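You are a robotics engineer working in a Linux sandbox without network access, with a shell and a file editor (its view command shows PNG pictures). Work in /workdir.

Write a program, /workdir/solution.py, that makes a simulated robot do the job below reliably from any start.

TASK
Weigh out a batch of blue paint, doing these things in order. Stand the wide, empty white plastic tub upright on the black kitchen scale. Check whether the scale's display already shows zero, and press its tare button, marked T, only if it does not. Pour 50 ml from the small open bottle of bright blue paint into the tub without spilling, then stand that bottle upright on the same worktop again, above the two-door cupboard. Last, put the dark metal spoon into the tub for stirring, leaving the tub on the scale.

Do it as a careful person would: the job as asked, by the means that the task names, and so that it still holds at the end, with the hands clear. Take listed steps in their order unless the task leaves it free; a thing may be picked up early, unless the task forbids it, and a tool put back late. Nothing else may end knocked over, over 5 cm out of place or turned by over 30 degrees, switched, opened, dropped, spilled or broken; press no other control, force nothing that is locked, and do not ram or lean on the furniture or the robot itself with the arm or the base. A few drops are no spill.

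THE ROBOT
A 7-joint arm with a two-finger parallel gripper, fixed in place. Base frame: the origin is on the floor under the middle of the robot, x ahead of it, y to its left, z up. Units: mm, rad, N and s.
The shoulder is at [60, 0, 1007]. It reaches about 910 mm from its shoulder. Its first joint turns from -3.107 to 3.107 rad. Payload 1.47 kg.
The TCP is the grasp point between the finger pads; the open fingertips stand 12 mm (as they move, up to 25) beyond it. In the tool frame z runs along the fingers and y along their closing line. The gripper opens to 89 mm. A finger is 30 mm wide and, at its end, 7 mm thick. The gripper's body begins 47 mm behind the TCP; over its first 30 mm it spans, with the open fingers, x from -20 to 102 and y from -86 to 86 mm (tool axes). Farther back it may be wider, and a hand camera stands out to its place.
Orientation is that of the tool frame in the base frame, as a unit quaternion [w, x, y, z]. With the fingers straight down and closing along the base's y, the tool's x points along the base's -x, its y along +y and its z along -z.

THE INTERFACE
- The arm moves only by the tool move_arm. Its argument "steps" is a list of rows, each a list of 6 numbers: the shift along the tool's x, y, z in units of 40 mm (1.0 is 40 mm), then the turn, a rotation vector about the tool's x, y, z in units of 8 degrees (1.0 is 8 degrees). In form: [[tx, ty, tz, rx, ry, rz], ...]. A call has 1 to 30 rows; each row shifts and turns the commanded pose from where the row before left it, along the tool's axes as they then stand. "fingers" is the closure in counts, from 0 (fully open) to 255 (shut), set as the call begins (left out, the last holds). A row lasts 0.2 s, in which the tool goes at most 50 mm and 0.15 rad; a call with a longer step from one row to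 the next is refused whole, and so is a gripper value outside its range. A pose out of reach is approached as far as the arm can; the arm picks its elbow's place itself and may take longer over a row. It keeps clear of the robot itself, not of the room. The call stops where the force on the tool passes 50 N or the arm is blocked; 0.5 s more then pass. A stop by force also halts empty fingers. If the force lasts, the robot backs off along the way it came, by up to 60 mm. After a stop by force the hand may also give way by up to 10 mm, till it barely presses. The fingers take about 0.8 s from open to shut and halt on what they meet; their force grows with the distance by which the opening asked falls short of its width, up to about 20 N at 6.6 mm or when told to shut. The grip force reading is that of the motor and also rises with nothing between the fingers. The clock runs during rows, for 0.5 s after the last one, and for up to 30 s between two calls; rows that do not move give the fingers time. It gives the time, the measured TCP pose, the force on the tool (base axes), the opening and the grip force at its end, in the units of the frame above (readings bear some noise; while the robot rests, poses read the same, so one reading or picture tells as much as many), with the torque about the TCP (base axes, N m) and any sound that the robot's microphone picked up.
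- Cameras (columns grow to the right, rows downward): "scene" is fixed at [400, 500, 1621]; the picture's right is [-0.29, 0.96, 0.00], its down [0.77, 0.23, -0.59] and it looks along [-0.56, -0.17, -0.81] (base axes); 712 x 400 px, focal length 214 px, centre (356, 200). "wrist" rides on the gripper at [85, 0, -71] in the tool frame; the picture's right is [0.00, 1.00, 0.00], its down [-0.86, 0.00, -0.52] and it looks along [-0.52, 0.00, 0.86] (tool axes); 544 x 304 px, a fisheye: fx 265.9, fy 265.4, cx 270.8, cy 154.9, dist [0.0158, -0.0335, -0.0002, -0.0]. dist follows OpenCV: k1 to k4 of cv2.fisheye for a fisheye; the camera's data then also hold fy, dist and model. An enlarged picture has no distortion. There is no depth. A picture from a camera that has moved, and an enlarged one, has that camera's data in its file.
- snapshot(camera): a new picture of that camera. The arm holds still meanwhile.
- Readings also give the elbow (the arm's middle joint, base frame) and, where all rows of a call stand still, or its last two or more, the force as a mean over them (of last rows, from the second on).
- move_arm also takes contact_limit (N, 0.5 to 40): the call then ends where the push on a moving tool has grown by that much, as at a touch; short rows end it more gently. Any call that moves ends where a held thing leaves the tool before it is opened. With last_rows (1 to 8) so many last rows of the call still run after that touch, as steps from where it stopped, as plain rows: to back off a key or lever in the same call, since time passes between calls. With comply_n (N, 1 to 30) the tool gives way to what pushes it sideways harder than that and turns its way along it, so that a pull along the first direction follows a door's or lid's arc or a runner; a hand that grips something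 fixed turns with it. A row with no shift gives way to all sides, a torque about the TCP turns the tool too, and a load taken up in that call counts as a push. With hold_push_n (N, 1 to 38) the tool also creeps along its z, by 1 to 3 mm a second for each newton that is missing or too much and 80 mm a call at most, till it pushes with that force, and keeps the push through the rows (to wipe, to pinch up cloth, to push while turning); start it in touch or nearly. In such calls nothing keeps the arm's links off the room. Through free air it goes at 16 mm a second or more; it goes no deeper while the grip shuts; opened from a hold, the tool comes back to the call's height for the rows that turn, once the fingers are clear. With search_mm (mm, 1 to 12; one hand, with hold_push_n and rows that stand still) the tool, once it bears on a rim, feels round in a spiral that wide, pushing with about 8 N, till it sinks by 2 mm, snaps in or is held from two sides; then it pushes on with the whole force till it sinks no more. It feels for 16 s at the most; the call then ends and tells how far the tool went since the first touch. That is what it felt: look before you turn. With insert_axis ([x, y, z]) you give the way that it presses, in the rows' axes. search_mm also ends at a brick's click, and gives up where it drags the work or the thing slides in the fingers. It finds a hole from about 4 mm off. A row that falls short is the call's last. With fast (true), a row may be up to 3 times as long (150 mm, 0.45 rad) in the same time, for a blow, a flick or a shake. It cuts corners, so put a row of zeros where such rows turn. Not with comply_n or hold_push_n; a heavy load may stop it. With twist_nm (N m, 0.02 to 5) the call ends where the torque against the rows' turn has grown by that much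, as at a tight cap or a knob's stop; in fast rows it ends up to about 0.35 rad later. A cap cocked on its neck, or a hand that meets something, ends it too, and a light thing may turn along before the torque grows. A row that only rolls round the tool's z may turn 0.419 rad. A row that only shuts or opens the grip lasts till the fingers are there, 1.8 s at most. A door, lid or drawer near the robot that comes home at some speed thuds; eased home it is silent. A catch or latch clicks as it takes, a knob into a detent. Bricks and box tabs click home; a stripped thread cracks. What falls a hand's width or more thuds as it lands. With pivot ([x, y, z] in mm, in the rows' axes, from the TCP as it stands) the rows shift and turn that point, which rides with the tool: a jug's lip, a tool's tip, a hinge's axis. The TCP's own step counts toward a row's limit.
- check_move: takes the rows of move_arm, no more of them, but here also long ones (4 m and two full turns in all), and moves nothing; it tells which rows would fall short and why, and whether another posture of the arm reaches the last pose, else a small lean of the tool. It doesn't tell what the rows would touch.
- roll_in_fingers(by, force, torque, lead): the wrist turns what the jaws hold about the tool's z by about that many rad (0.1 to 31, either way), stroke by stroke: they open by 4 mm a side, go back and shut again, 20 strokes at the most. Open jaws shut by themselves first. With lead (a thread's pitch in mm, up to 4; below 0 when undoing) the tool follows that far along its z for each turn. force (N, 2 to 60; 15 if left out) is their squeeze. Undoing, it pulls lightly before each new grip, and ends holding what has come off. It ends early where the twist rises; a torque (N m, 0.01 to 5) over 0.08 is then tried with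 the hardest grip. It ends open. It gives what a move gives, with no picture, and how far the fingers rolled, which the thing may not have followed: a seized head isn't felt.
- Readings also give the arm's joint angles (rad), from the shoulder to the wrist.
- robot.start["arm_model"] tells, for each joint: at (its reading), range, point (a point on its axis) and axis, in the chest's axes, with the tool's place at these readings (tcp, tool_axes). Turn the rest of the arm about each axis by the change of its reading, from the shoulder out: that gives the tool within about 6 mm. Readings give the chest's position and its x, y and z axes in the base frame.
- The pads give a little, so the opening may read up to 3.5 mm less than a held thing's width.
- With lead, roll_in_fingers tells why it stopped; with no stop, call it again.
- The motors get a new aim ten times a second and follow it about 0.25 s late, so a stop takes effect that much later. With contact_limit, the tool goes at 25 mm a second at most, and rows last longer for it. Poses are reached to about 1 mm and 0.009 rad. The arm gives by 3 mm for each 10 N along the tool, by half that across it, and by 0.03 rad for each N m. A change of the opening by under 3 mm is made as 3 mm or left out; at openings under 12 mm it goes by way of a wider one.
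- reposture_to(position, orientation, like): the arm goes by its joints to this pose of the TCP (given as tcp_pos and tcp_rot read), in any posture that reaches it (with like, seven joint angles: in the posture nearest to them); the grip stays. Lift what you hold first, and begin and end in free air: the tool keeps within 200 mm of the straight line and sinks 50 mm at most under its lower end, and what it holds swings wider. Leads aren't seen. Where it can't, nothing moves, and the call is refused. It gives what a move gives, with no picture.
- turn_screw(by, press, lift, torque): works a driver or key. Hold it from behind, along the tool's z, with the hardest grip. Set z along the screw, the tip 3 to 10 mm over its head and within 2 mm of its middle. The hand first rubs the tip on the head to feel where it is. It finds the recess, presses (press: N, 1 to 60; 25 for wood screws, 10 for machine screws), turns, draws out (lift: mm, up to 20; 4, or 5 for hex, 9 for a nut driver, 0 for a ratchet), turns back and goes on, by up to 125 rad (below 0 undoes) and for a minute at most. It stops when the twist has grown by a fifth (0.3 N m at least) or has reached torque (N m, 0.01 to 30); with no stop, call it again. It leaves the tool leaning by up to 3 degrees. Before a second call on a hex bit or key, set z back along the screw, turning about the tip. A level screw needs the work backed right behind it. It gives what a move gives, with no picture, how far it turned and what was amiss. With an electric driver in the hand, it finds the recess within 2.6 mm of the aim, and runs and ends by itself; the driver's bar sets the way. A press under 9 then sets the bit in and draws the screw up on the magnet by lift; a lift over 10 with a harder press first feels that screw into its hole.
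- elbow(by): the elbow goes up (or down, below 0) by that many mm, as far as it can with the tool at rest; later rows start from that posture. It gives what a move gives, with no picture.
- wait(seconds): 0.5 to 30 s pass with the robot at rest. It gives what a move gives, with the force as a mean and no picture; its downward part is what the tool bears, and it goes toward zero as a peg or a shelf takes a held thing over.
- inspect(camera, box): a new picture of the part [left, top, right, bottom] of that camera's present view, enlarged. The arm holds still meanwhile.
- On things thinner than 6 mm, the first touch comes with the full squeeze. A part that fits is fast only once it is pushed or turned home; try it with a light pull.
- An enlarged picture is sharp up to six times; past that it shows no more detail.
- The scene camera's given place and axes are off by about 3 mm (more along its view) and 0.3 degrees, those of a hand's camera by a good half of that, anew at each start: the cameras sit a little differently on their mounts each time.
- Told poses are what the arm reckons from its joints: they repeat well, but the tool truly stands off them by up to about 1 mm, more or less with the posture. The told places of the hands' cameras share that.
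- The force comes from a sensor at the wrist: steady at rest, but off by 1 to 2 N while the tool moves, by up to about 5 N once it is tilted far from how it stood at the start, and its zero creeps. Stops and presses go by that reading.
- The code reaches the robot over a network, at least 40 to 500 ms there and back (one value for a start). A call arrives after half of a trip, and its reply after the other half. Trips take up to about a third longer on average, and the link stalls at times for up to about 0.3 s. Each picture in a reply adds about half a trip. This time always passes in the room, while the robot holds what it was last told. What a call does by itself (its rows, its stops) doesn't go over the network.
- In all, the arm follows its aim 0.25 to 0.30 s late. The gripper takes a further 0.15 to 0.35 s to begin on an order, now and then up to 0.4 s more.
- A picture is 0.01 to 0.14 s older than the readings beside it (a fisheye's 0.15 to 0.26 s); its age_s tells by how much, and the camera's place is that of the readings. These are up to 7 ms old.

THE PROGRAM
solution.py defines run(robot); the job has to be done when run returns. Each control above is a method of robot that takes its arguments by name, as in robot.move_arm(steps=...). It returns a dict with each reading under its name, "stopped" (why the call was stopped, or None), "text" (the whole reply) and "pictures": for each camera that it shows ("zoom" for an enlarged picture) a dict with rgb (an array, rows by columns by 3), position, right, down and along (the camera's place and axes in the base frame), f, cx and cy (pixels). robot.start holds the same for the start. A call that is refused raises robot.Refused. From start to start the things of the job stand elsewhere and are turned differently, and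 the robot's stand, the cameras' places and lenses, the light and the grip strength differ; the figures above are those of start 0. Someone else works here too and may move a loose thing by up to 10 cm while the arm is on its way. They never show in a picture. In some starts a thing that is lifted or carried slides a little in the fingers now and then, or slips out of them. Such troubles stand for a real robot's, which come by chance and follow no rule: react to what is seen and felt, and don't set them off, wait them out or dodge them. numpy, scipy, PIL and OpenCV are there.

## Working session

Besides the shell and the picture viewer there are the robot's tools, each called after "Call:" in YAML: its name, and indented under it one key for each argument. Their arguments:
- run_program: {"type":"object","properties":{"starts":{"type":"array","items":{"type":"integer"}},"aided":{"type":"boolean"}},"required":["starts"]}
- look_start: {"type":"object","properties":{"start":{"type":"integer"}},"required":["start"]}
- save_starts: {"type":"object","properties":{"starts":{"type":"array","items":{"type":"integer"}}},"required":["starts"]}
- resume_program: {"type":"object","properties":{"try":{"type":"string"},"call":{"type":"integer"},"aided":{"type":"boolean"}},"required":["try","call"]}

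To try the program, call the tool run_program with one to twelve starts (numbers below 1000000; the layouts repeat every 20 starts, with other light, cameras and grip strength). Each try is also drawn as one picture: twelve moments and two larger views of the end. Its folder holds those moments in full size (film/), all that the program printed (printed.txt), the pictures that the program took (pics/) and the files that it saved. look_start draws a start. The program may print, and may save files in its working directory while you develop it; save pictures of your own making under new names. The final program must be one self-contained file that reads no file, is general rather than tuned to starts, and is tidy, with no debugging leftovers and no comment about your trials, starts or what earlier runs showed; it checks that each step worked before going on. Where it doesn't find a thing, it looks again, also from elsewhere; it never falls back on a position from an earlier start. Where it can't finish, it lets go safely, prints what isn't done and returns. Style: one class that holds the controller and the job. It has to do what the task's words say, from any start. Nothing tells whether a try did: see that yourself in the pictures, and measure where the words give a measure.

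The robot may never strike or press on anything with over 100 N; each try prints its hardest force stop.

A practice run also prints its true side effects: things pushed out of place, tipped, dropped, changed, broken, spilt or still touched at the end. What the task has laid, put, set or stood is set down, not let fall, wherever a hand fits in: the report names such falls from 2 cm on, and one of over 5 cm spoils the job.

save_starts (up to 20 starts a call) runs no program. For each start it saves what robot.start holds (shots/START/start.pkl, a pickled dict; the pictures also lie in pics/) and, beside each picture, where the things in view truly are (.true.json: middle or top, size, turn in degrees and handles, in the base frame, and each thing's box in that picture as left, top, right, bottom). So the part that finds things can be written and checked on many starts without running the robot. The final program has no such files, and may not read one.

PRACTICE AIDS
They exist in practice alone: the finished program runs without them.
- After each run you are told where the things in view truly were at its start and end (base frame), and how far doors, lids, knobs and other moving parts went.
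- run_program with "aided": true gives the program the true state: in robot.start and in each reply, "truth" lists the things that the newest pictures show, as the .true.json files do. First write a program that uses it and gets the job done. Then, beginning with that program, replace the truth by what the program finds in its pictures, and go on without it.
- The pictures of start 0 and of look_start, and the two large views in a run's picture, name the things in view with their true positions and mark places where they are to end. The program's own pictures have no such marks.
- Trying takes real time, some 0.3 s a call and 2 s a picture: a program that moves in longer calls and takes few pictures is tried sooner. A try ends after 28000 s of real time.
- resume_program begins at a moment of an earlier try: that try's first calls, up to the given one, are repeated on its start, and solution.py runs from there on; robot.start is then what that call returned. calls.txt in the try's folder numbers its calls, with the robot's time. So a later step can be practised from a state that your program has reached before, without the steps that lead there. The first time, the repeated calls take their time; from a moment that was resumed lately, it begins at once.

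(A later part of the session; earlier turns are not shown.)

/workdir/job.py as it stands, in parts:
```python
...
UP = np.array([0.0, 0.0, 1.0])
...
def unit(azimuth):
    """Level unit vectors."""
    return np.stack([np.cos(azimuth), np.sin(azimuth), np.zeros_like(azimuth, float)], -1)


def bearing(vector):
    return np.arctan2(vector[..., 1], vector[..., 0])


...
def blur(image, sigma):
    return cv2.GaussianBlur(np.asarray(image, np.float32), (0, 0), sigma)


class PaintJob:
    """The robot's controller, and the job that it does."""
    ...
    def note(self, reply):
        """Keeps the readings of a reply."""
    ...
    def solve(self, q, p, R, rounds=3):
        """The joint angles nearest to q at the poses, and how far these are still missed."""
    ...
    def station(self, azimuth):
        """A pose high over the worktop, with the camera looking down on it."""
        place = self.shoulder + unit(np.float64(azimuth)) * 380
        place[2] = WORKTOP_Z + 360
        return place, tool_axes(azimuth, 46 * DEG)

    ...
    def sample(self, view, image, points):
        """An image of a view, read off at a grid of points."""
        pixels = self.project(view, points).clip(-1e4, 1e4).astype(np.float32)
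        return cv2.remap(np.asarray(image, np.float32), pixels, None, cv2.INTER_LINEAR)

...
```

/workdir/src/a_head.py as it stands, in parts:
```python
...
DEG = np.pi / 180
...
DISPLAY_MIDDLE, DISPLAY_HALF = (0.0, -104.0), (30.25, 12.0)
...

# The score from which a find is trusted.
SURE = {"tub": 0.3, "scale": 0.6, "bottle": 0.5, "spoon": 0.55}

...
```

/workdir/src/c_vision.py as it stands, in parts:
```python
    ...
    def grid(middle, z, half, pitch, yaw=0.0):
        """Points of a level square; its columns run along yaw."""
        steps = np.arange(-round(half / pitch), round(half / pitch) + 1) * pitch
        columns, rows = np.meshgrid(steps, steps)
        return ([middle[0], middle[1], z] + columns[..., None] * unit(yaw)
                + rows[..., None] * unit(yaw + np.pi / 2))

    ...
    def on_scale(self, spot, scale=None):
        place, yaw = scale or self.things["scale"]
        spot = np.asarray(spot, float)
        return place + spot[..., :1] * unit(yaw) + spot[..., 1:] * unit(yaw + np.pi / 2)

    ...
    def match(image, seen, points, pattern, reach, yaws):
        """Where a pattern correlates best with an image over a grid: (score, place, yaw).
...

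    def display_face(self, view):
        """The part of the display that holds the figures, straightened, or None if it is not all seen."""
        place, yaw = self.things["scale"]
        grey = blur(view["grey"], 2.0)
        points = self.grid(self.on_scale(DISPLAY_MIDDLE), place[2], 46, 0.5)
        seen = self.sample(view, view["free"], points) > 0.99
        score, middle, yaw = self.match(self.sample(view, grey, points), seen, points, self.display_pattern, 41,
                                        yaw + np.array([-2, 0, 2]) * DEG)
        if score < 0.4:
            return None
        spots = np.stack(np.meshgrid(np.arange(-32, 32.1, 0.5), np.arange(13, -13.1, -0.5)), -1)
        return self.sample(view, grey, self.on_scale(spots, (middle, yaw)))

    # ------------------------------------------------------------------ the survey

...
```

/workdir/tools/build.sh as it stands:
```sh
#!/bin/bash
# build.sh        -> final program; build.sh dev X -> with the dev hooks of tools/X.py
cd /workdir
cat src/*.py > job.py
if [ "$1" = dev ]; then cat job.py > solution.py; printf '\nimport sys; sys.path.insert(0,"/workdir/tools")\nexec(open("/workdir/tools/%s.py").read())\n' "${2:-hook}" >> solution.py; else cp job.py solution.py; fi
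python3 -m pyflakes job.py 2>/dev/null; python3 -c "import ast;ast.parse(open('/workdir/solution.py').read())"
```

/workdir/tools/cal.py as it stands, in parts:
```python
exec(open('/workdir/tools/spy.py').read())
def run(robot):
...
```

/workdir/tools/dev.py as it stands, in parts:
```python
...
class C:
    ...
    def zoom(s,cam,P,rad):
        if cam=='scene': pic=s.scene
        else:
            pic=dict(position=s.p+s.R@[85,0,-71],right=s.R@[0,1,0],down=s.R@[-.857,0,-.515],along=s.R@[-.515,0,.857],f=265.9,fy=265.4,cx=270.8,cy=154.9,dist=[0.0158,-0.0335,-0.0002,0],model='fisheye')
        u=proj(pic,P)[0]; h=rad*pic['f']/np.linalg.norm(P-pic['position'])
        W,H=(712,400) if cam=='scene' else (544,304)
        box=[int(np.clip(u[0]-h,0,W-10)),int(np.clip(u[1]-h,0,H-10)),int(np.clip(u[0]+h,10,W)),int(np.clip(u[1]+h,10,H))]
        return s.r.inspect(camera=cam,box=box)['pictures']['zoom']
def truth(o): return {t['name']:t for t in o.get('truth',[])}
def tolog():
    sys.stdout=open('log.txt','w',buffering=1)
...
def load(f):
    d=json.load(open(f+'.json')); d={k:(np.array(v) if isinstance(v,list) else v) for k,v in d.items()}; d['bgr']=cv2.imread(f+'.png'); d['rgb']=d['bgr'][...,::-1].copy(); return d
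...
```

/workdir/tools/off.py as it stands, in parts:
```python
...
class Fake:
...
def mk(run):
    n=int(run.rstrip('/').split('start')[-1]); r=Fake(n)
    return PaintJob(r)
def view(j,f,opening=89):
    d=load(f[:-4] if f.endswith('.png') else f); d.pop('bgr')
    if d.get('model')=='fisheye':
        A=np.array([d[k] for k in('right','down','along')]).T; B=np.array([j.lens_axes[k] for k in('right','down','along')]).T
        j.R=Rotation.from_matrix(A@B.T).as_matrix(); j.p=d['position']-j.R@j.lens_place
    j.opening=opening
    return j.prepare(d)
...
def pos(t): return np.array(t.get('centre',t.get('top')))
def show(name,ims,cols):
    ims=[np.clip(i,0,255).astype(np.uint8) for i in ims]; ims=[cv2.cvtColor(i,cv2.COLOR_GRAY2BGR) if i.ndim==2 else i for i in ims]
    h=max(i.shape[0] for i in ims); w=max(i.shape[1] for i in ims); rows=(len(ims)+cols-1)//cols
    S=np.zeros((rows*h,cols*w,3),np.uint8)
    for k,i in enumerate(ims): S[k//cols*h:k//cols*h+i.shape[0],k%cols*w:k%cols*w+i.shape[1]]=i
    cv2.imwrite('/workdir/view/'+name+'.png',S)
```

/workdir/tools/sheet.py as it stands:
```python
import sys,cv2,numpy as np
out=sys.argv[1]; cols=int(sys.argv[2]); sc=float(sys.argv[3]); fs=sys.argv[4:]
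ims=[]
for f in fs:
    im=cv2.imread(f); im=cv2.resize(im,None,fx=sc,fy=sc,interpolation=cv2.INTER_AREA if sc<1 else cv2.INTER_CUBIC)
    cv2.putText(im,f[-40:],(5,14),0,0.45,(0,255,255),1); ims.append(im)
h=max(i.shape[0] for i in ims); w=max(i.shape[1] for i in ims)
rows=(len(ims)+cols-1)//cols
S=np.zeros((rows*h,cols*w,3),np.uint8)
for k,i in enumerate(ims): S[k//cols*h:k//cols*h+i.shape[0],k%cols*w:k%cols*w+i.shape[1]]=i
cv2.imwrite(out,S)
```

View /workdir/runs/012_start24/film.png

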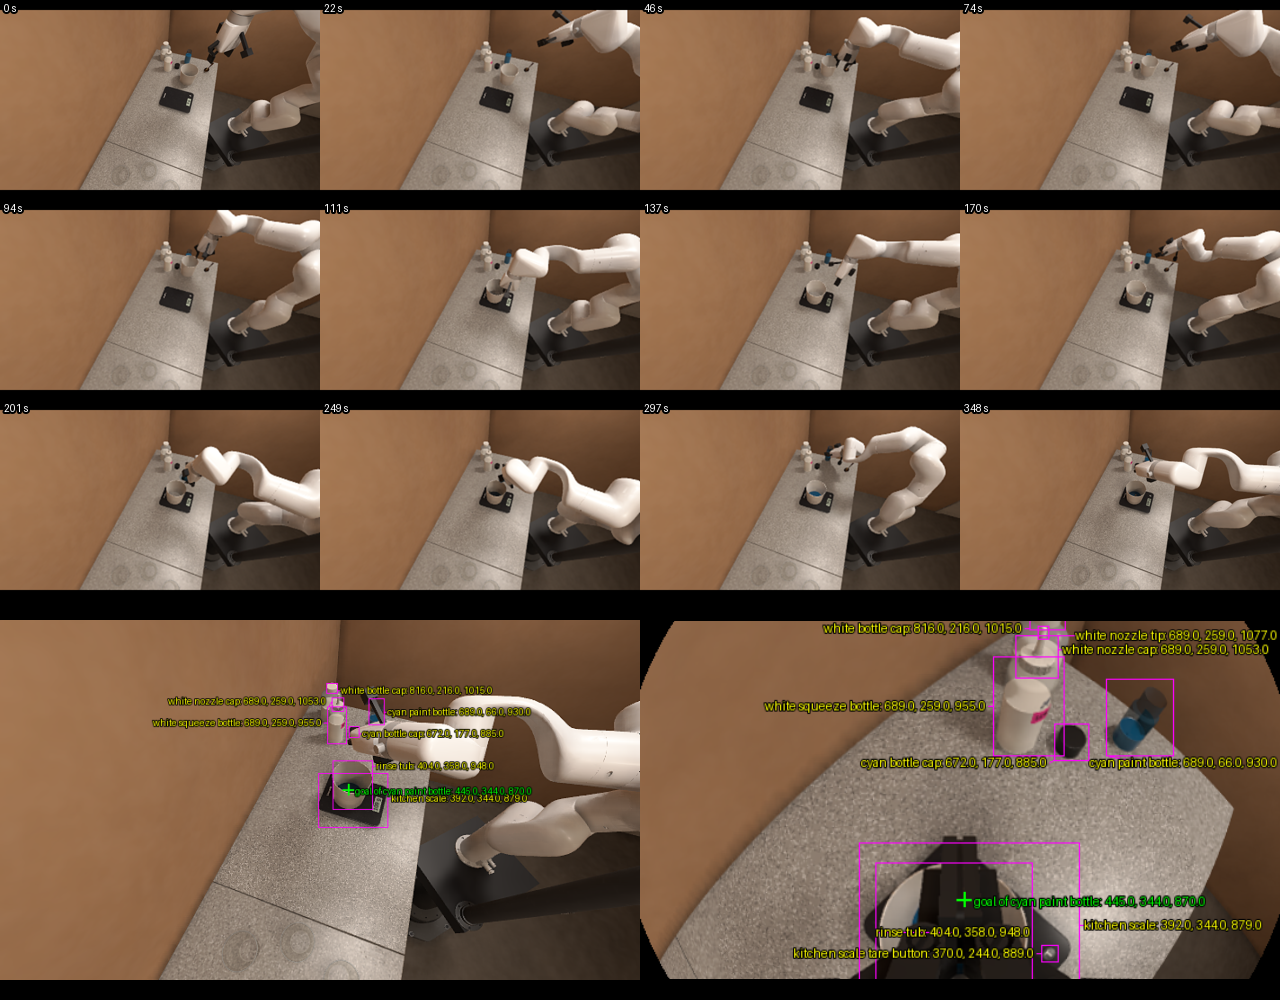

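```bash
cd /workdir && ls runs/012_start24/pics | grep wrist.png | tail -12 | tr '\n' ' '; f=($(ls runs/012_start24/pics/*wrist.png | tail -9)); python3 tools/sheet.py view/a.png 3 1 ${f[@]:0:9}; python3 tools/sheet.py view/b.png 2 1 runs/012_start0/film/$(ls runs/012_start0/film | tail -3 | head -1) runs/010_start32/pics/000_scene.png; ./py - <<'EOF'
from off import *
F=pickle.load(open('runs/012_start24/faces.pkl','rb')); ims=[]
for t,a,f in F:
    im=np.zeros((70,132),np.uint8)
    if f is not None: im[:53,:129]=np.clip(f/np.percentile(f,90)*220,0,255)
    cv2.putText(im,'%.1f %.0f'%(t,a),(2,66),0,.4,255); ims.append(im)
show('c',ims,10)
EOF
```

```text
118_wrist.png 126_wrist.png 139_wrist.png 146_wrist.png 151_wrist.png 154_wrist.png 277_wrist.png 289_wrist.png 297_wrist.png 306_wrist.png 314_wrist.png 319_wrist.png 
```

View /workdir/view/a.png

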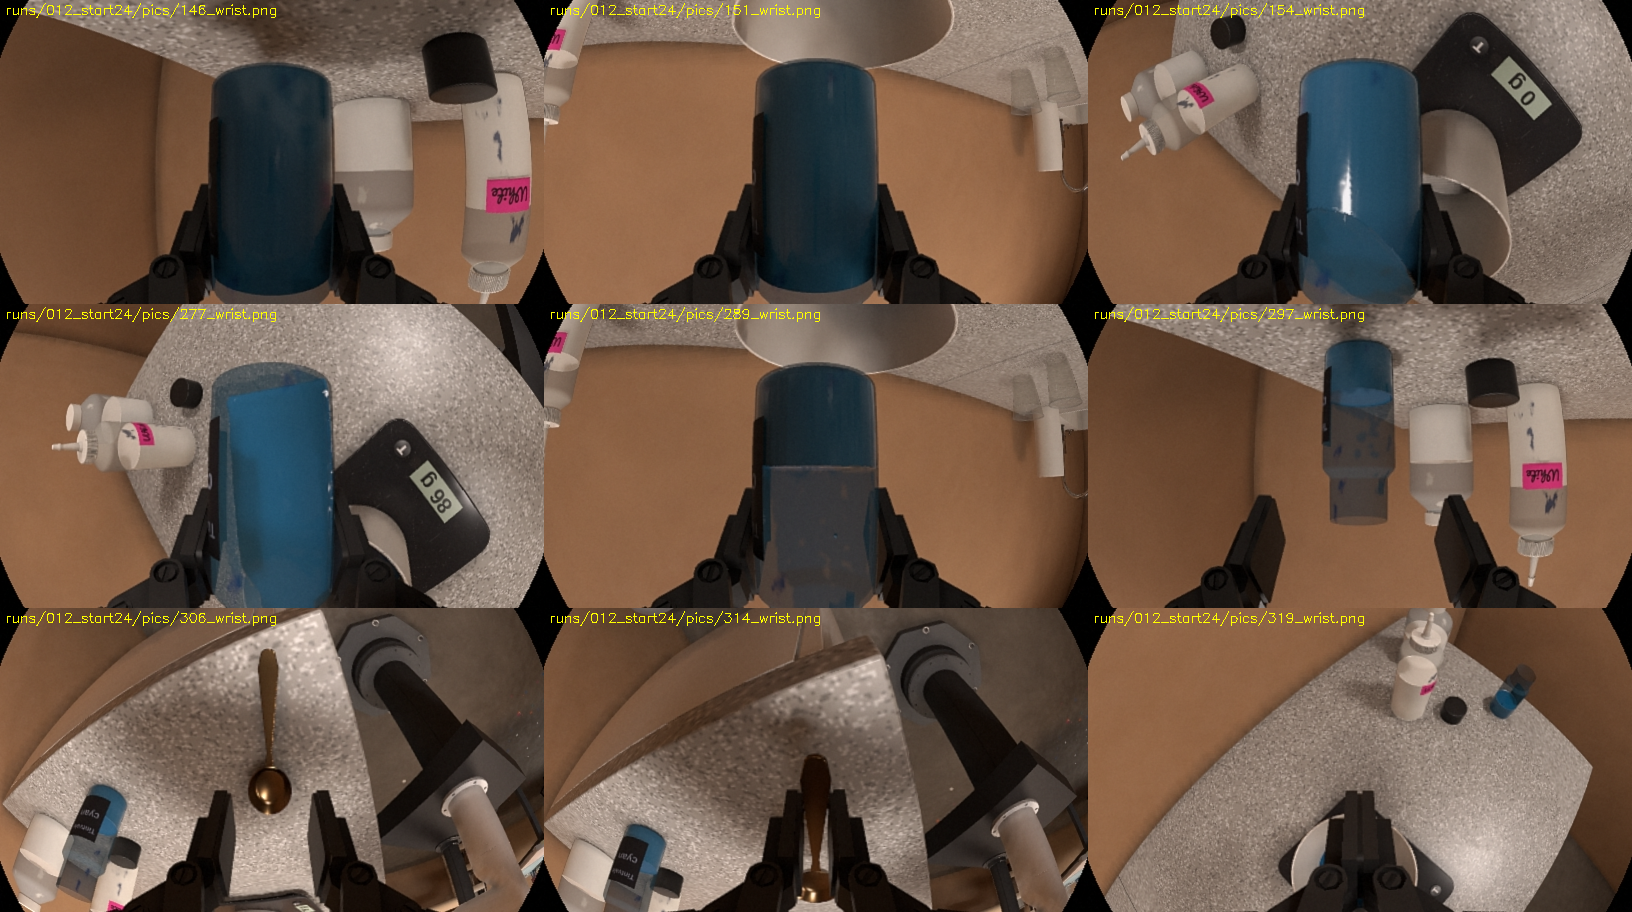

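View /workdir/view/b.png

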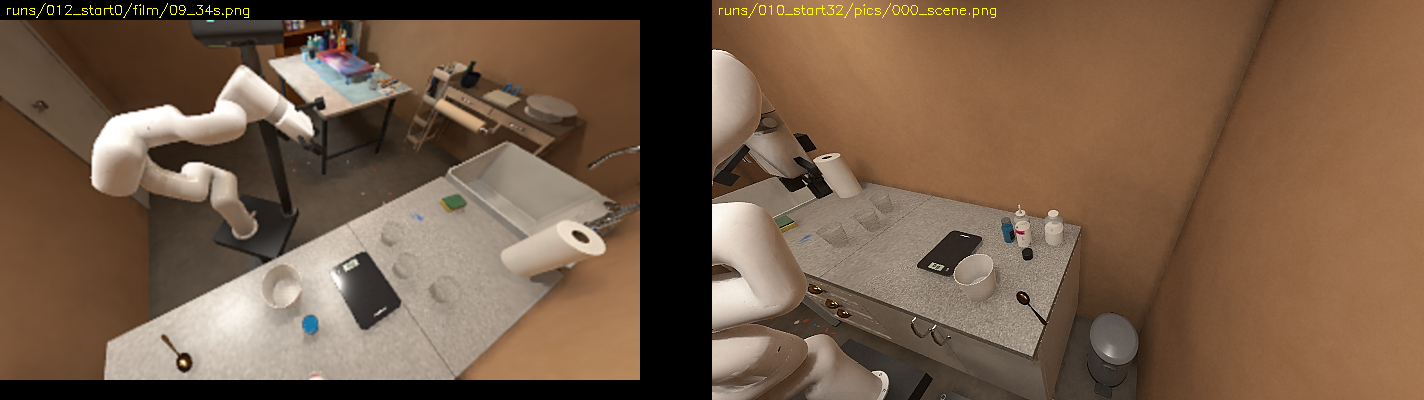

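View /workdir/view/c.png

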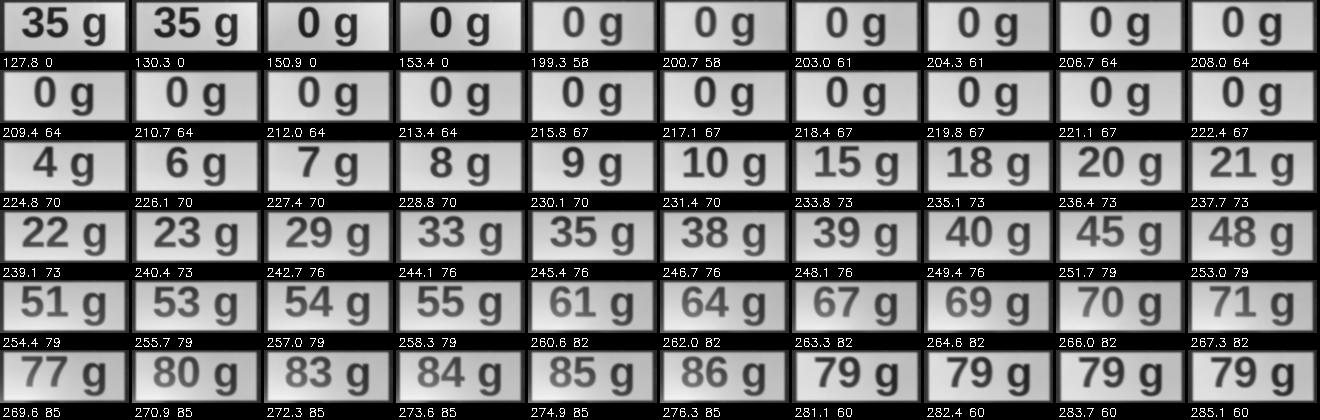

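```bash
cd /workdir && ls runs/012_start24/film; cat runs/012_start24/printed.txt | head; ./py - <<'EOF'
from off import *
import glob
fs=sorted(glob.glob('runs/012_start24/film/*.png'))
ims=[]
for f in fs[-6:]:
    im=cv2.imread(f); print(f,im.shape)
    if 'wrist' in f: continue
    h,w=im.shape[:2]; ims.append(cv2.resize(im[int(.45*h):int(.8*h),int(.45*w):int(.7*w)],(480,380),interpolation=cv2.INTER_CUBIC))
for k in (151,289):
    v=load(f'runs/012_start24/pics/{k}_wrist'); ims.append(cv2.resize(np.clip(v['bgr'][30:304,180:370]*2.,0,255),None,fx=1.4,fy=1.4))
show('a',ims,4)
j=mk('runs/012_start24')
for k in (151,289):
    v=view(j,f'runs/012_start24/pics/{k}_wrist',48)
    f=unit(bearing(j.R[:,2])); foot=j.p-UP*67
    zs=np.arange(-4,100,1.); P=foot-f*23.3+UP*zs[:,None]
    c=j.sample(v,v['rgb'],P[None])[0]
    print(k,[(int(z),)+tuple(int(x) for x in cc) for z,cc in zip(zs,c) if z<5 or 34<z<44 or 74<z<84])
EOF
```

```text
00_0s.png
01_22s.png
02_46s.png
03_74s.png
04_94s.png
05_111s.png
06_137s.png
07_170s.png
08_201s.png
09_249s.png
10_297s.png
11_348s.png
runs/012_start24/film/06_137s.png (400, 640, 3)
runs/012_start24/film/07_170s.png (400, 640, 3)
runs/012_start24/film/08_201s.png (400, 640, 3)
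runs/012_start24/film/09_249s.png (400, 640, 3)
runs/012_start24/film/10_297s.png (400, 640, 3)
runs/012_start24/film/11_348s.png (400, 640, 3)
151 [(-4, 149, 130, 117), (-3, 149, 131, 116), (-2, 149, 131, 118), (-1, 151, 135, 123), (0, 77, 73, 71), (1, 33, 43, 47), (2, 29, 46, 54), (3, 26, 44, 52), (4, 29, 47, 54), (35, 17, 41, 51), (36, 16, 40, 49), (37, 16, 39, 50), (38, 14, 38, 48), (39, 15, 39, 47), (40, 14, 38, 47), (41, 14, 37, 46), (42, 15, 38, 47), (43, 16, 38, 47), (75, 15, 36, 47), (76, 18, 38, 47), (77, 18, 39, 49), (78, 19, 36, 44), (79, 82, 74, 70), (80, 86, 73, 65), (81, 85, 73, 65), (82, 87, 74, 66), (83, 33, 27, 25)]
289 [(-4, 140, 124, 111), (-3, 140, 123, 110), (-2, 142, 125, 112), (-1, 144, 130, 119), (0, 70, 68, 63), (1, 31, 39, 42), (2, 27, 40, 47), (3, 27, 42, 50), (4, 26, 41, 49), (35, 70, 68, 71), (36, 63, 59, 62), (37, 51, 50, 54), (38, 53, 53, 57), (39, 53, 52, 55), (40, 53, 52, 55), (41, 53, 54, 56), (42, 54, 54, 56), (43, 54, 53, 57), (75, 57, 56, 58), (76, 58, 59, 60), (77, 58, 58, 60), (78, 58, 58, 61), (79, 58, 58, 60), (80, 58, 58, 60), (81, 59, 57, 61), (82, 57, 58, 61), (83, 24, 25, 25)]
```

View /workdir/view/a.png

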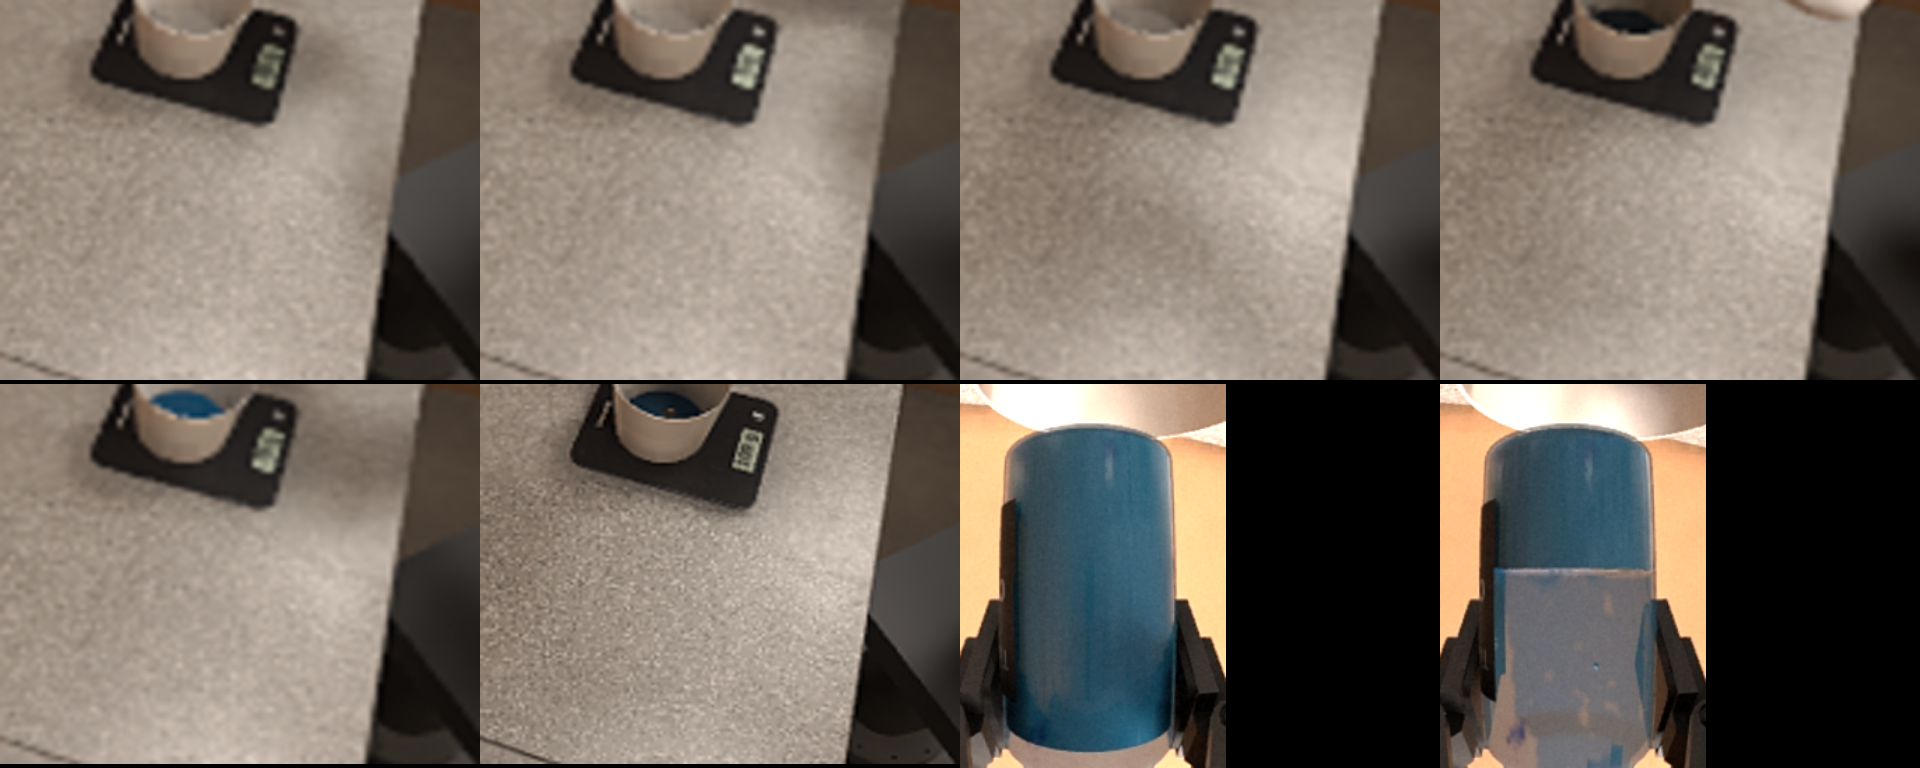

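```bash
cd /workdir && cat > tools/glyphs.py <<'EOF'
from off import *
F=pickle.load(open('runs/012_start24/faces.pkl','rb'))
L=[35,35]+[0]*18+[4,6,7,8,9,10,15,18,20,21,22,23,29,33,35,38,39,40,45,48,51,53,54,55,61,64,67,69,70,71,77,80,83,84,85,86,79,79,79,79]
def ink(f):
    bg=blur(cv2.morphologyEx(f,cv2.MORPH_CLOSE,np.ones((15,15))),1.5); k=1-f/bg
    return k/np.percentile(k[6:40,16:70],97)
P=12.2; s=P/11
def cut(k,u0,v0):
    u,v=np.meshgrid((np.arange(11)-5)*s+u0,v0-(np.arange(16)-7.5)*s)
    return cv2.remap(k,((u+32)*2).astype(np.float32),((13-v)*2).astype(np.float32),cv2.INTER_CUBIC)
K=[ink(f) for _,_,f in F]
# align on the g
ref=K[-1][12:50,76:112]; G={d:[] for d in range(10)}
for k,l in zip(K,L):
    big=cv2.resize(k,None,fx=4,fy=4,interpolation=cv2.INTER_CUBIC); r=cv2.matchTemplate(big,cv2.resize(ref,None,fx=4,fy=4,interpolation=cv2.INTER_CUBIC),cv2.TM_CCOEFF_NORMED)
    _,m,_,(x,y)=cv2.minMaxLoc(r); du=(x/4-76)/2; dv=-(y/4-12)/2
    t=str(l); print(l,'%.1f,%.1f'%(du+(6.1 if len(t)==1 else 0),dv),end='; ')
    for i,c in enumerate(t[::-1]): G[int(c)].append(cut(k,-3.55-P*i+du,1.6+dv))
A=np.concatenate([np.mean(G[d],0) for d in range(10)],1)
print()
for row in A: print('    "'+''.join(' .:+#'[int(np.clip(round(x*4),0,4))] for x in row)+'",')
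EOF
./py tools/glyphs.py
```

```text
35 -0.2,-0.0; 35 -0.1,-0.0; 0 -0.3,-0.1; 0 -0.3,-0.0; 0 0.2,0.1; 0 0.2,0.1; 0 -0.2,-0.1; 0 -0.2,-0.0; 0 -0.2,0.1; 0 -0.2,0.1; 0 -0.2,0.1; 0 -0.2,0.1; 0 -0.2,0.1; 0 -0.2,0.1; 0 -0.2,0.1; 0 -0.0,0.1; 0 -0.2,0.1; 0 -0.2,0.1; 0 -0.2,0.1; 0 -0.0,0.1; 4 -0.2,0.1; 6 -0.2,-0.0; 7 -0.2,0.1; 8 -0.0,-0.0; 9 -0.2,-0.0; 10 -0.1,-0.0; 15 0.0,0.2; 18 -0.2,0.1; 20 -0.1,0.1; 21 -0.2,0.1; 22 0.0,0.1; 23 -0.1,-0.0; 29 -0.2,-0.0; 33 0.0,0.4; 35 0.0,0.4; 38 -0.4,-0.0; 39 -0.4,-0.0; 40 0.0,0.4; 45 -0.2,0.4; 48 -0.5,0.2; 51 -0.2,0.4; 53 -0.5,0.2; 54 -0.2,0.4; 55 -0.2,0.2; 61 -0.4,0.2; 64 -0.4,0.1; 67 -0.4,0.1; 69 -0.4,0.1; 70 -0.4,0.1; 71 -0.2,0.2; 77 -0.2,0.2; 80 -0.5,0.1; 83 -0.5,0.1; 84 -0.5,0.1; 85 -0.5,0.1; 86 -0.5,0.1; 79 0.0,-0.0; 79 0.0,-0.0; 79 0.0,-0.0; 79 0.0,-0.0; 
    "   ..::.       ...       ..::.      ..:..         ...   .........     .::.    .........    ..::.      .::..   ",
    "  :#####:     :###:     :#####+    :#####+       :###.  :#######+   .+####+  .#########.  :#####+.   :#####:  ",
    " .##+++##.  .+####:    .##+++##+  :##++###+     .####.  :##+++++:   +##++##+  ++++++###. :##+:+##+  :##++###. ",
    " :##. .##+  :#+:##:    +##.  +##. +#+.  +##     +####.  +#+        :##:  :+:       .+#+  +##.  +##. +#+. .##+ ",
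    " +#+   +##  .: .##:    .::   :##. .:.   +##.   :#+:##.  +#+        +#+             :##.  +#+   :##..##:   :##.",
    " +#+   :##.    .##:          +#+       .+#+   .+#.:##.  +#+:++:.   +#+ .:.        .+#:   :##. .+#+ .##:   :##.",
    ".##:   :##.    .##:         :##:     :++#+.   :#: :##.  +#######.  +#++###+.      :#+.    :##++#+.  +#+   +##.",
    ".##:   :##.    .##:        :##+      +##+.   .#+  :##.  +##+:+##+  +##+:+##+     .+#:     :+#+##+.  +##+:+###.",
    ".##:   :##.    .##:      .+##:.      ::+##: .++.  :##.  ...   :##. +#+.  :##.    +#+.    :++:..+#+  .+###++##.",
    " +#+   :##.    .##:     .+#+:           :##.:#+:::+##::       .##: +#+   .##:   .+#:     ++:   .##:   .::.:##.",
    " +#+   +#+     .##:    .+#+.     .::.   .##::#########+ ..    .##: +++   .##.   :#+.    .++:   .++:       :#+ ",
    " :##. .+#:     .+#:    :##:      .+#+   :##..:::::+#+::.+#+   +#+. :++.  :++.   +#+.     +++   :++. :++  .+#: ",
    "  +#+++#+.  :++++++++. +++++++++. :++++++#+       :++.  :+++:+++:   +++:+++:    +#+      :++:::+++. :##+++#+. ",
    "  .+###+.   :++++++++: +++++++++.  :++++++.       .++.   :+++++:    .+++++:.    +++       :++++++.   :+##++.  ",
    "    ...      ........  .........    .....          ..     .....       ....      ...         ....      ....    ",
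    "                                                                                                              ",
```

```bash
cd /workdir && sed -i 's|    return k/np.percentile(k\[6:40,16:70\],97)|    k[:3]=0; k[-4:]=0; return k/np.maximum(blur(cv2.dilate(k,np.ones((7,9))),2),0.8*np.percentile(k[6:40,16:70],90))|; s|for row in A: print|for row in A[:15]: print|; s|round(x\*4)|round(x*4.3-.1)|; s|1.6+dv|1.6+dv|' tools/glyphs.py && ./py tools/glyphs.py | tail -15 > /tmp/glyphs.txt; cat /tmp/glyphs.txt; python3 - <<'EOF'
s=open('/workdir/src/a_head.py').read()
g=open('/tmp/glyphs.txt').read()
s=s.replace('''
# The score from''','''
# The display's figures, their pitch, and where the middle of a lone one lies on the display.
FIGURES = (
'''+g+''')
FIGURE_PITCH, FIGURE_MIDDLE = 12.2, (-9.8, 2.2)

# The score from''').replace('"tub": 0.3,','"tub": 0.45,')
open('/workdir/src/a_head.py','w').write(s)
s=open('/workdir/src/c_vision.py').read()
i=s.index("    def display_face"); k=s.index("    # ------------------------------------------------------------------ the survey")
s=s[:i]+'''    def read_display(self, view):
        """The grams that the display shows in an enlarged picture, or None if they are not plain."""
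        place, yaw = self.things["scale"]
        grey = blur(view["grey"], 2.0)
        points = self.grid(self.on_scale(DISPLAY_MIDDLE), place[2], 46, 0.5)
        seen = self.sample(view, view["free"], points) > 0.99
        score, middle, yaw = self.match(self.sample(view, grey, points), seen, points, self.display_pattern, 41,
                                        yaw + np.array([-2, 0, 2]) * DEG)
        if score < 0.4:
            return None
        figures = np.array([[" .:+#".index(mark) for mark in row] for row in FIGURES], np.float32)
        figures = np.hsplit(cv2.resize(figures, None, fx=2, fy=2), 10)
        height, width = figures[0].shape
        columns, rows = np.meshgrid(np.arange(3 * width + 4) - 1.5 * width - 1.5, height / 2 + 1.5 - np.arange(height + 4))
        spots = np.stack([columns, rows], -1) * FIGURE_PITCH / width + FIGURE_MIDDLE
        face = self.sample(view, grey, self.on_scale(spots, (middle, yaw)))
        ink = 1 - face / (blur(cv2.morphologyEx(face, cv2.MORPH_CLOSE, np.ones((13, 13))), 1.5) + 1)
        misfits = []
        for grams in range(200):
            text = np.hstack([figures[int(figure)] for figure in str(grams)])
            text = np.pad(text, ((0, 0), ((3 * width - text.shape[1]) // 2, 0)))
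            misfits.append(1 - cv2.matchTemplate(ink[:, :text.shape[1] + 4], text, cv2.TM_CCOEFF_NORMED).max())
        best, second = np.argsort(misfits)[:2]
        self.last_fit = (best, misfits[best], second, misfits[second])
        return int(best) if misfits[best] < min(0.15, misfits[second] / 1.25) else None

'''+s[k:]
open('/workdir/src/c_vision.py','w').write(s)
EOF
bash tools/build.sh dev cal; cat > /tmp/t8.py <<'EOF'
from off import *
run='runs/012_start24'; j=mk(run); j.things['scale']=(np.array([404.6,355.2,888]),-45*DEG)
for f in sorted(glob.glob(run+'/pics/*zoom.png'))[::2]:
    d=load(f[:-4]); d['grey']=d['rgb'].astype(np.float32).mean(2); d['free']=np.ones(d['grey'].shape,np.uint8)
    t=time.time(); r=j.read_display(d); print(r,'%.3f %d %.3f'%j.last_fit[1:],end=' | ')
print(time.time()-t)
for run in sorted(glob.glob('runs/009_*')+glob.glob('runs/010_*')):
    tt=json.load(open(run+'/truth.json'))['kitchen scale pan']; j.things['scale']=(pos(tt),tt['yaw']*DEG)
    d=load(glob.glob(run+'/pics/*zoom.png')[0][:-4]); d['grey']=d['rgb'].astype(np.float32).mean(2); d['free']=np.ones(d['grey'].shape,np.uint8)
    j.last_fit=(0,0,0,0); r=j.read_display(d); print(run[-2:],r,'%d %.3f %d %.3f'%j.last_fit,end=' | ')
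EOF
./py /tmp/t8.py
```

```text
    "   .:::.       .::       ..::.      .:::.         :::   .:::::::.     .::.    .......:.    .:::.      .:::.   ",
    "  :#####:     :###:     :#####+    :#####+       :###.  :#######+   .+####+  .#########.  :#####+.   :#####:  ",
    " .##+++##.  .+####:    :###++##+  :##++###+     .####.  :##+:+++:   +##++##+  ++++++###. :##+:+##+  :##++###. ",
    " :##.  ##+  :#+:##:    +##.  +##. +#+   +##     +#+##.  +#+        :##:  +++        +#+  +##.  +##. +#+. .##+ ",
    " +#+   +##  :: .##:    :::   :##. .:.   +##.   :#+:##.  +#+        +#+             :##.  +##   :##..##:   +##.",
    " ##+   :##.    .##:          +##       .+#+   .##.:##.  +#+:+++.   +#+ .:.        .##:   :##.  +#+ .##:   :##.",
    ".##+   :##.    .##:         :##:     ++##+.   +#: :##.  +#######:  ##++####.      +#+.    :##+##+.  ##+   +##.",
    ".##:   :##.    .##:        +##+      +###:   :#+  :##.  +##+:+###  ###+:+###     .##:     :#####+.  +##+:+###.",
    ".##+   :##.    .##:      .+##+       ::+##+ .+#.  :##.  ...   +##. ###.  +##.    +#+.    :##:..+##  .+####+##.",
    " ##+   :##.    .##:     .+##:           :##.:##:::+##+:       .##: ##+   .##:   .##:     ##+   .##:   :::.:##.",
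    " +#+   +#+     .##:    .+##:     .:+.   .##::########## ...   :##: +#+   .##:   :##.    .##+   .##:       +## ",
    " :##. .##+     .##:    :##:      .###   +##..:::::+##::.##+   +##. :##.  +##.   +##.     ##+   :##: +#+  .##+ ",
    "  ###+###.  :+++###++: #########. +###++##+       :##.  +###++##:   +##++##+    +#+      :##+::##+. :###+###. ",
    "  .#####:   +########: #########:  +#####+.       :##.   +#####:    .+####+.   .##+       +#####+.   +####+.  ",
    "    .:.      ......... .........    ..::.          ..     ..:..       .::.      ...         .::.      .::.    ",
35 0.027 36 0.091 | 0 0.021 9 0.127 | 0 0.020 9 0.122 | 0 0.012 9 0.116 | 0 0.010 9 0.118 | 0 0.010 9 0.117 | 0 0.010 9 0.117 | 0 0.011 9 0.117 | 0 0.011 9 0.117 | 0 0.011 9 0.117 | 4 0.016 0 0.373 | 7 0.020 2 0.286 | 9 0.014 0 0.121 | 15 0.036 16 0.096 | 20 0.019 29 0.092 | 22 0.019 23 0.129 | 29 0.023 20 0.098 | 35 0.034 36 0.106 | 39 0.031 30 0.108 | 45 0.038 46 0.109 | 51 0.042 61 0.103 | 54 0.045 64 0.106 | 61 0.046 51 0.099 | 67 0.040 57 0.097 | 70 0.035 79 0.103 | 77 0.031 72 0.213 | 83 0.036 63 0.101 | 85 0.042 65 0.104 | 79 0.020 70 0.098 | 79 0.024 70 0.101 | 0.11440658569335938
20 None 0 0.000 0 0.000 | 21 None 7 1.024 1 1.029 | 22 None 0 0.356 9 0.401 | 23 None 0 0.382 9 0.420 | 24 None 1 0.634 7 0.653 | 25 None 0 0.232 9 0.275 | 26 None 117 0.825 167 0.829 | 27 None 0 0.000 0 0.000 | 29 None 0 0.311 9 0.355 | 30 None 0 0.386 9 0.422 | 31 None 0 0.428 2 0.441 | 32 None 77 0.906 177 0.914 | 33 None 0 0.417 2 0.444 | 34 None 0 0.350 9 0.391 | 35 None 177 0.832 171 0.854 | 36 None 0 0.279 9 0.319 | 37 None 0 0.310 9 0.343 | 38 None 0 0.389 9 0.449 | 39 None 0 0.412 9 0.435 | 
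```

```bash
cd /workdir && sed -i 's|^        misfits = \[\]$|        self.last_ink = face, ink\n        misfits = []|' src/c_vision.py && bash tools/build.sh dev cal && cat > /tmp/t8.py <<'EOF'
from off import *
run='runs/012_start24'; j=mk(run); ims=[]
for run in sorted(glob.glob('runs/009_*')+glob.glob('runs/010_*')):
    if run[-2:] in('20','21','24','26','27','32'): continue
    tt=json.load(open(run+'/truth.json'))['kitchen scale pan']; j.things['scale']=(pos(tt),tt['yaw']*DEG)
    d=load(glob.glob(run+'/pics/*zoom.png')[0][:-4]); d['grey']=d['rgb'].astype(np.float32).mean(2); d['free']=np.ones(d['grey'].shape,np.uint8)
    j.last_fit=(0,0,0,0); r=j.read_display(d); print(run[-2:],r,'%d %.3f %d %.3f'%j.last_fit,end=' | ')
    ims.append(cv2.resize(np.vstack([j.last_ink[0],j.last_ink[1]*300+50]),None,fx=2.5,fy=2.5))
show('a',ims,7)
EOF
./py /tmp/t8.py
```

```text
22 None 0 0.356 9 0.401 | 23 None 0 0.382 9 0.420 | 25 None 0 0.232 9 0.275 | 29 None 0 0.311 9 0.355 | 30 None 0 0.386 9 0.422 | 31 None 0 0.428 2 0.441 | 33 None 0 0.417 2 0.444 | 34 None 0 0.350 9 0.391 | 35 None 177 0.832 171 0.854 | 36 None 0 0.279 9 0.319 | 37 None 0 0.310 9 0.343 | 38 None 0 0.389 9 0.449 | 39 None 0 0.412 9 0.435 | 
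```

View /workdir/view/a.png

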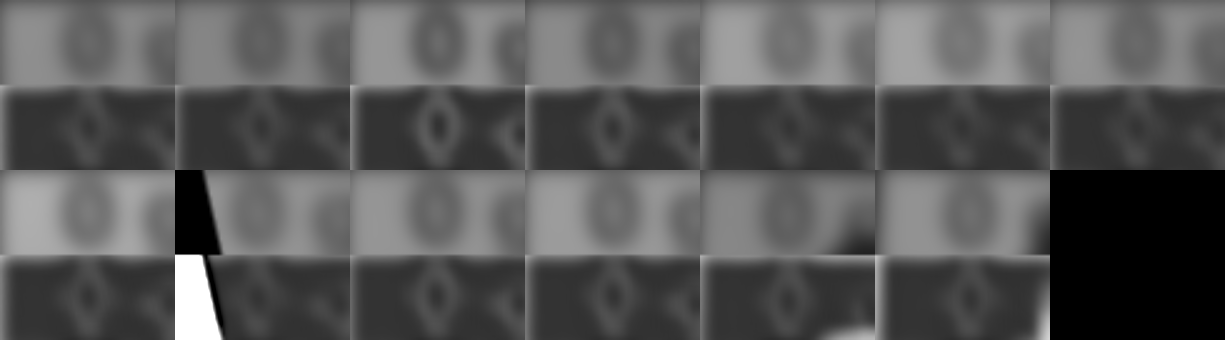

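```bash
cd /workdir && python3 - <<'EOF'
s=open('/workdir/src/c_vision.py').read()
s=s.replace('''        grey = blur(view["grey"], 2.0)
        points = self.grid(self.on_scale(DISPLAY_MIDDLE)''','''        grey = blur(view["grey"], 0.3 * view["f"] / np.linalg.norm(self.on_scale(DISPLAY_MIDDLE) - view["position"]))
        points = self.grid(self.on_scale(DISPLAY_MIDDLE)''')
s=s.replace('''(blur(cv2.morphologyEx(face, cv2.MORPH_CLOSE, np.ones((13, 13))), 1.5) + 1)''','''(cv2.morphologyEx(blur(face, 0.7), cv2.MORPH_CLOSE, np.ones((21, 21))) + 1)''')
open('/workdir/src/c_vision.py','w').write(s)
EOF
bash tools/build.sh dev cal; ./py /tmp/t8.py; cat > /tmp/t9.py <<'EOF'
from off import *
run='runs/012_start24'; j=mk(run); j.things['scale']=(np.array([404.6,355.2,888]),-45*DEG)
L=[35,35]+[0]*18+[4,6,7,8,9,10,15,18,20,21,22,23,29,33,35,38,39,40,45,48,51,53,54,55,61,64,67,69,70,71,77,80,83,84,85,86,79,79,79,79]
for sg,ns in((0.1,0),(4,8),(7,15)):
  R=[]
  for f,l in list(zip(sorted(glob.glob(run+'/pics/*zoom.png')),L))[16:]:
    d=load(f[:-4]); d['grey']=blur(d['rgb'].astype(np.float32).mean(2),sg)+blur(np.random.randn(*d['rgb'].shape[:2]),1)*ns*3; d['free']=np.ones(d['grey'].shape,np.uint8)
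    r=j.read_display(d); R.append((r==l,r is None,j.last_fit[0]==l,j.last_fit[1],j.last_fit[3]/j.last_fit[1]))
  R=np.array(R); print(sg,len(R),R[:,:3].sum(0),R[:,3].max(),R[:,4].min())
EOF
echo; ./py /tmp/t9.py
```

```text
22 0 0 0.015 9 0.118 | 23 0 0 0.018 6 0.119 | 25 0 0 0.025 6 0.122 | 29 0 0 0.019 9 0.120 | 30 0 0 0.019 9 0.119 | 31 0 0 0.021 9 0.112 | 33 0 0 0.026 6 0.117 | 34 0 0 0.021 6 0.125 | 35 None 104 0.734 107 0.741 | 36 0 0 0.024 9 0.122 | 37 0 0 0.018 9 0.123 | 38 0 0 0.023 9 0.121 | 39 0 0 0.021 9 0.121 | 
0.1 44 [44.  0. 44.] 0.07956624 1.6826386
4 44 [44.  0. 44.] 0.056982398 1.8372632
7 44 [12. 32. 44.] 0.24630666 1.1270171
```

```bash
cd /workdir
ls src; grep -n "def go_to_station" -A28 src/b_core.py; grep -n "def survey" -A32 src/c_vision.py; ./py - <<'EOF'
from off import *
for n in (0,12,7,4):
    s=Fake(n).start; print(n,[k for k in s.keys()]); print(s['text'][:900] if n==0 else '')
EOF
```

```text
a_head.py
b_core.py
c_vision.py
d_job.py
340:    def go_to_station(self, azimuth):
341-        """Brings the empty hand to a station, with the elbow straight up."""
342-        if self.p[2] < WORKTOP_Z + 300:
343-            here = self.azimuth_of(self.p)
344-            ways = (self.route(*self.station(here + side * DEG)) for side in (0, 25, -25))
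345-            way = next((way for way in ways if way), None)
346-            if way:
347-                self.follow(*way)
348-            else:
349-                self.shift(UP * (WORKTOP_Z + 300 - self.p[2]) - unit(here) * 60)
350-        p, R = self.station(azimuth)
351-        q, _ = self.solve(np.array([[wrap(azimuth), -0.8, 0, 2.25, 0, 0.95, 0]]), p, R, rounds=12)
352-        try:
353-            reply = self.note(self.robot.reposture_to(
354-                position=p.tolist(), orientation=np.roll(Rotation.from_matrix(R).as_quat(), 1).tolist(),
355-                like=q[0].tolist()))
356-        except self.robot.Refused:
357-            self.go(p, R)
358-            return
359-        if reply["stopped"]:
360-            raise RuntimeError("the arm was stopped: " + str(reply["stopped"]))
414:    def survey(self, wanted):
415-        """Sweeps the camera along the worktop, on and on until the wanted things lie well inside the sweep."""
416-        known = [self.azimuth_of(place) for place, _ in self.things.values()]
417-        middle = self.azimuth_of(self.p)
418-        first, last, views = -2, 2, {}
419-        while True:
420-            steps = [wrap(azimuth - middle) / SURVEY_STEP for azimuth in known]
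421-            first = max(min([first] + [round(step - 1.4) for step in steps]), -13)
422-            last = min(max([last] + [round(step + 1.4) for step in steps]), 13)
423-            missing = [step for step in range(first, last + 1) if step not in views]
424-            if not missing:
425-                break
426-            here = wrap(self.azimuth_of(self.p) - middle) / SURVEY_STEP
427-            for step in missing[::1 if abs(missing[0] - here) < abs(missing[-1] - here) else -1]:
428-                self.go_to_station(middle + step * SURVEY_STEP)
429-                views[step] = self.look()
430-            self.study([views[step] for step in sorted(views)], wanted)
431-            known = [self.azimuth_of(place) for place, _ in self.things.values()]
432-            if any(name not in self.things for name in wanted):
433-                first, last = first - 3, last + 3
434-        for name in wanted:
435-            if name not in self.things:
436-                raise RuntimeError(f"the {name} is nowhere to be seen")
0 ['stopped', 'text', 'time', 'tcp_pos', 'tcp_rot', 'force', 'torque', 'opening', 'finger_force', 'joint angles', 'elbow', 'chest position', 'chest axes', 'pictures', 'arm_model']
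time: 0.0
tcp_pos: [39.8, 317.8, 1269.6]
tcp_rot: [0.0, 0.001, 1.0, -0.001]
force: [0.0, 0.0, 0.0]
torque: [0.0, 0.0, 0.0]
opening: 88.8
finger_force: 0.1
joint angles: [1.62, -0.297, 0.01, 1.435, 0.003, 2.005, -1.508]
elbow: [61.2, -36.2, 1303.0]
chest position: [-0.1, -0.1, 1006.9]
chest axes: [[1.0, -0.0002, 0.0], [0.0002, 1.0, 0.0], [0.0, 0.0, 1.0]]
12 ['stopped', 'text', 'time', 'tcp_pos', 'tcp_rot', 'force', 'torque', 'opening', 'finger_force', 'joint angles', 'elbow', 'chest position', 'chest axes', 'pictures', 'arm_model']

7 ['stopped', 'text', 'time', 'tcp_pos', 'tcp_rot', 'force', 'torque', 'opening', 'finger_force', 'joint angles', 'elbow', 'chest position', 'chest axes', 'pictures', 'arm_model']

4 ['stopped', 'text', 'time', 'tcp_pos', 'tcp_rot', 'force', 'torque', 'opening', 'finger_force', 'joint angles', 'elbow', 'chest position', 'chest axes', 'pictures', 'arm_model']
```

```bash
cd /workdir && cat > tools/probe.py <<'EOF'
exec(open('/workdir/tools/spy.py').read())
def run(robot):
    tolog(); j=PaintJob(robot)
    def st(az,like=True):
        p,R=j.station(az*DEG); q,_=j.solve(np.array([[az*DEG,-0.8,0,2.25,0,0.95,0]]),p,R,rounds=12)
        kw=dict(like=q[0].tolist()) if like else {}
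        try:
            o=j.note(robot.reposture_to(position=p.tolist(),orientation=np.roll(Rotation.from_matrix(R).as_quat(),1).tolist(),**kw)); print(az,like,j.q,o['elbow'],o['stopped'],round(np.linalg.norm(j.p-p),1)); return True
        except robot.Refused as e: print(az,like,'REFUSED',e); return False
    for az in list(range(20,-91,-10)):
        st(az) or st(az,False)
    robot.snapshot(camera='scene'); robot.snapshot(camera='wrist')
    for az in (-50,-30,0,40,80,100,110,120):
        st(az) or st(az,False)
    robot.snapshot(camera='scene'); robot.snapshot(camera='wrist')
    print(st(-50)); print(st(40)); print(st(-60))
EOF
bash tools/build.sh dev probe
```

```text
(no output)
```

Call:
run_program:
  starts: [32]
  aided: true

```text
start 32: the program ran to its end; ended at 34 s after 31 calls; force stops 0; side effects: none; picture: runs/013_start32/film.png
truly, at the start (base frame, mm): rinse tub middle [412.0, -203.0, 930.0], turned -122.0 degrees; kitchen scale pan top [538.0, 17.0, 888.0], turned -90.0 degrees; kitchen scale tare button middle [434.0, -38.0, 889.0], slid to -0.0 (shut 0.0, open 2.0); cyan paint bottle middle [665.0, -178.0, 930.0], turned 17.0 degrees; paint cupboard worktop top [558.0, -21.0, 870.0], turned -90.0 degrees; old spoon middle [397.0, -409.0, 872.0], turned -118.0 degrees
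truly, at the end (base frame, mm): rinse tub middle [412.0, -203.0, 930.0], turned -122.0 degrees; kitchen scale pan top [538.0, 17.0, 888.0], turned -90.0 degrees; cyan paint bottle middle [665.0, -178.0, 930.0], turned 17.0 degrees; paint cupboard worktop top [558.0, -21.0, 870.0], turned -90.0 degrees; old spoon middle [397.0, -409.0, 872.0], turned -118.0 degrees; mixing cup middle [420.0, 530.0, 917.0], turned 0.0 degrees; mixing cup middle [540.0, 490.0, 917.0], turned 0.0 degrees
truly, parts that move: kitchen scale tare button slides from 0 (shut) to 2 (open) mm: -0 at the start, -0 to -0 on the way, -0 at the end
```

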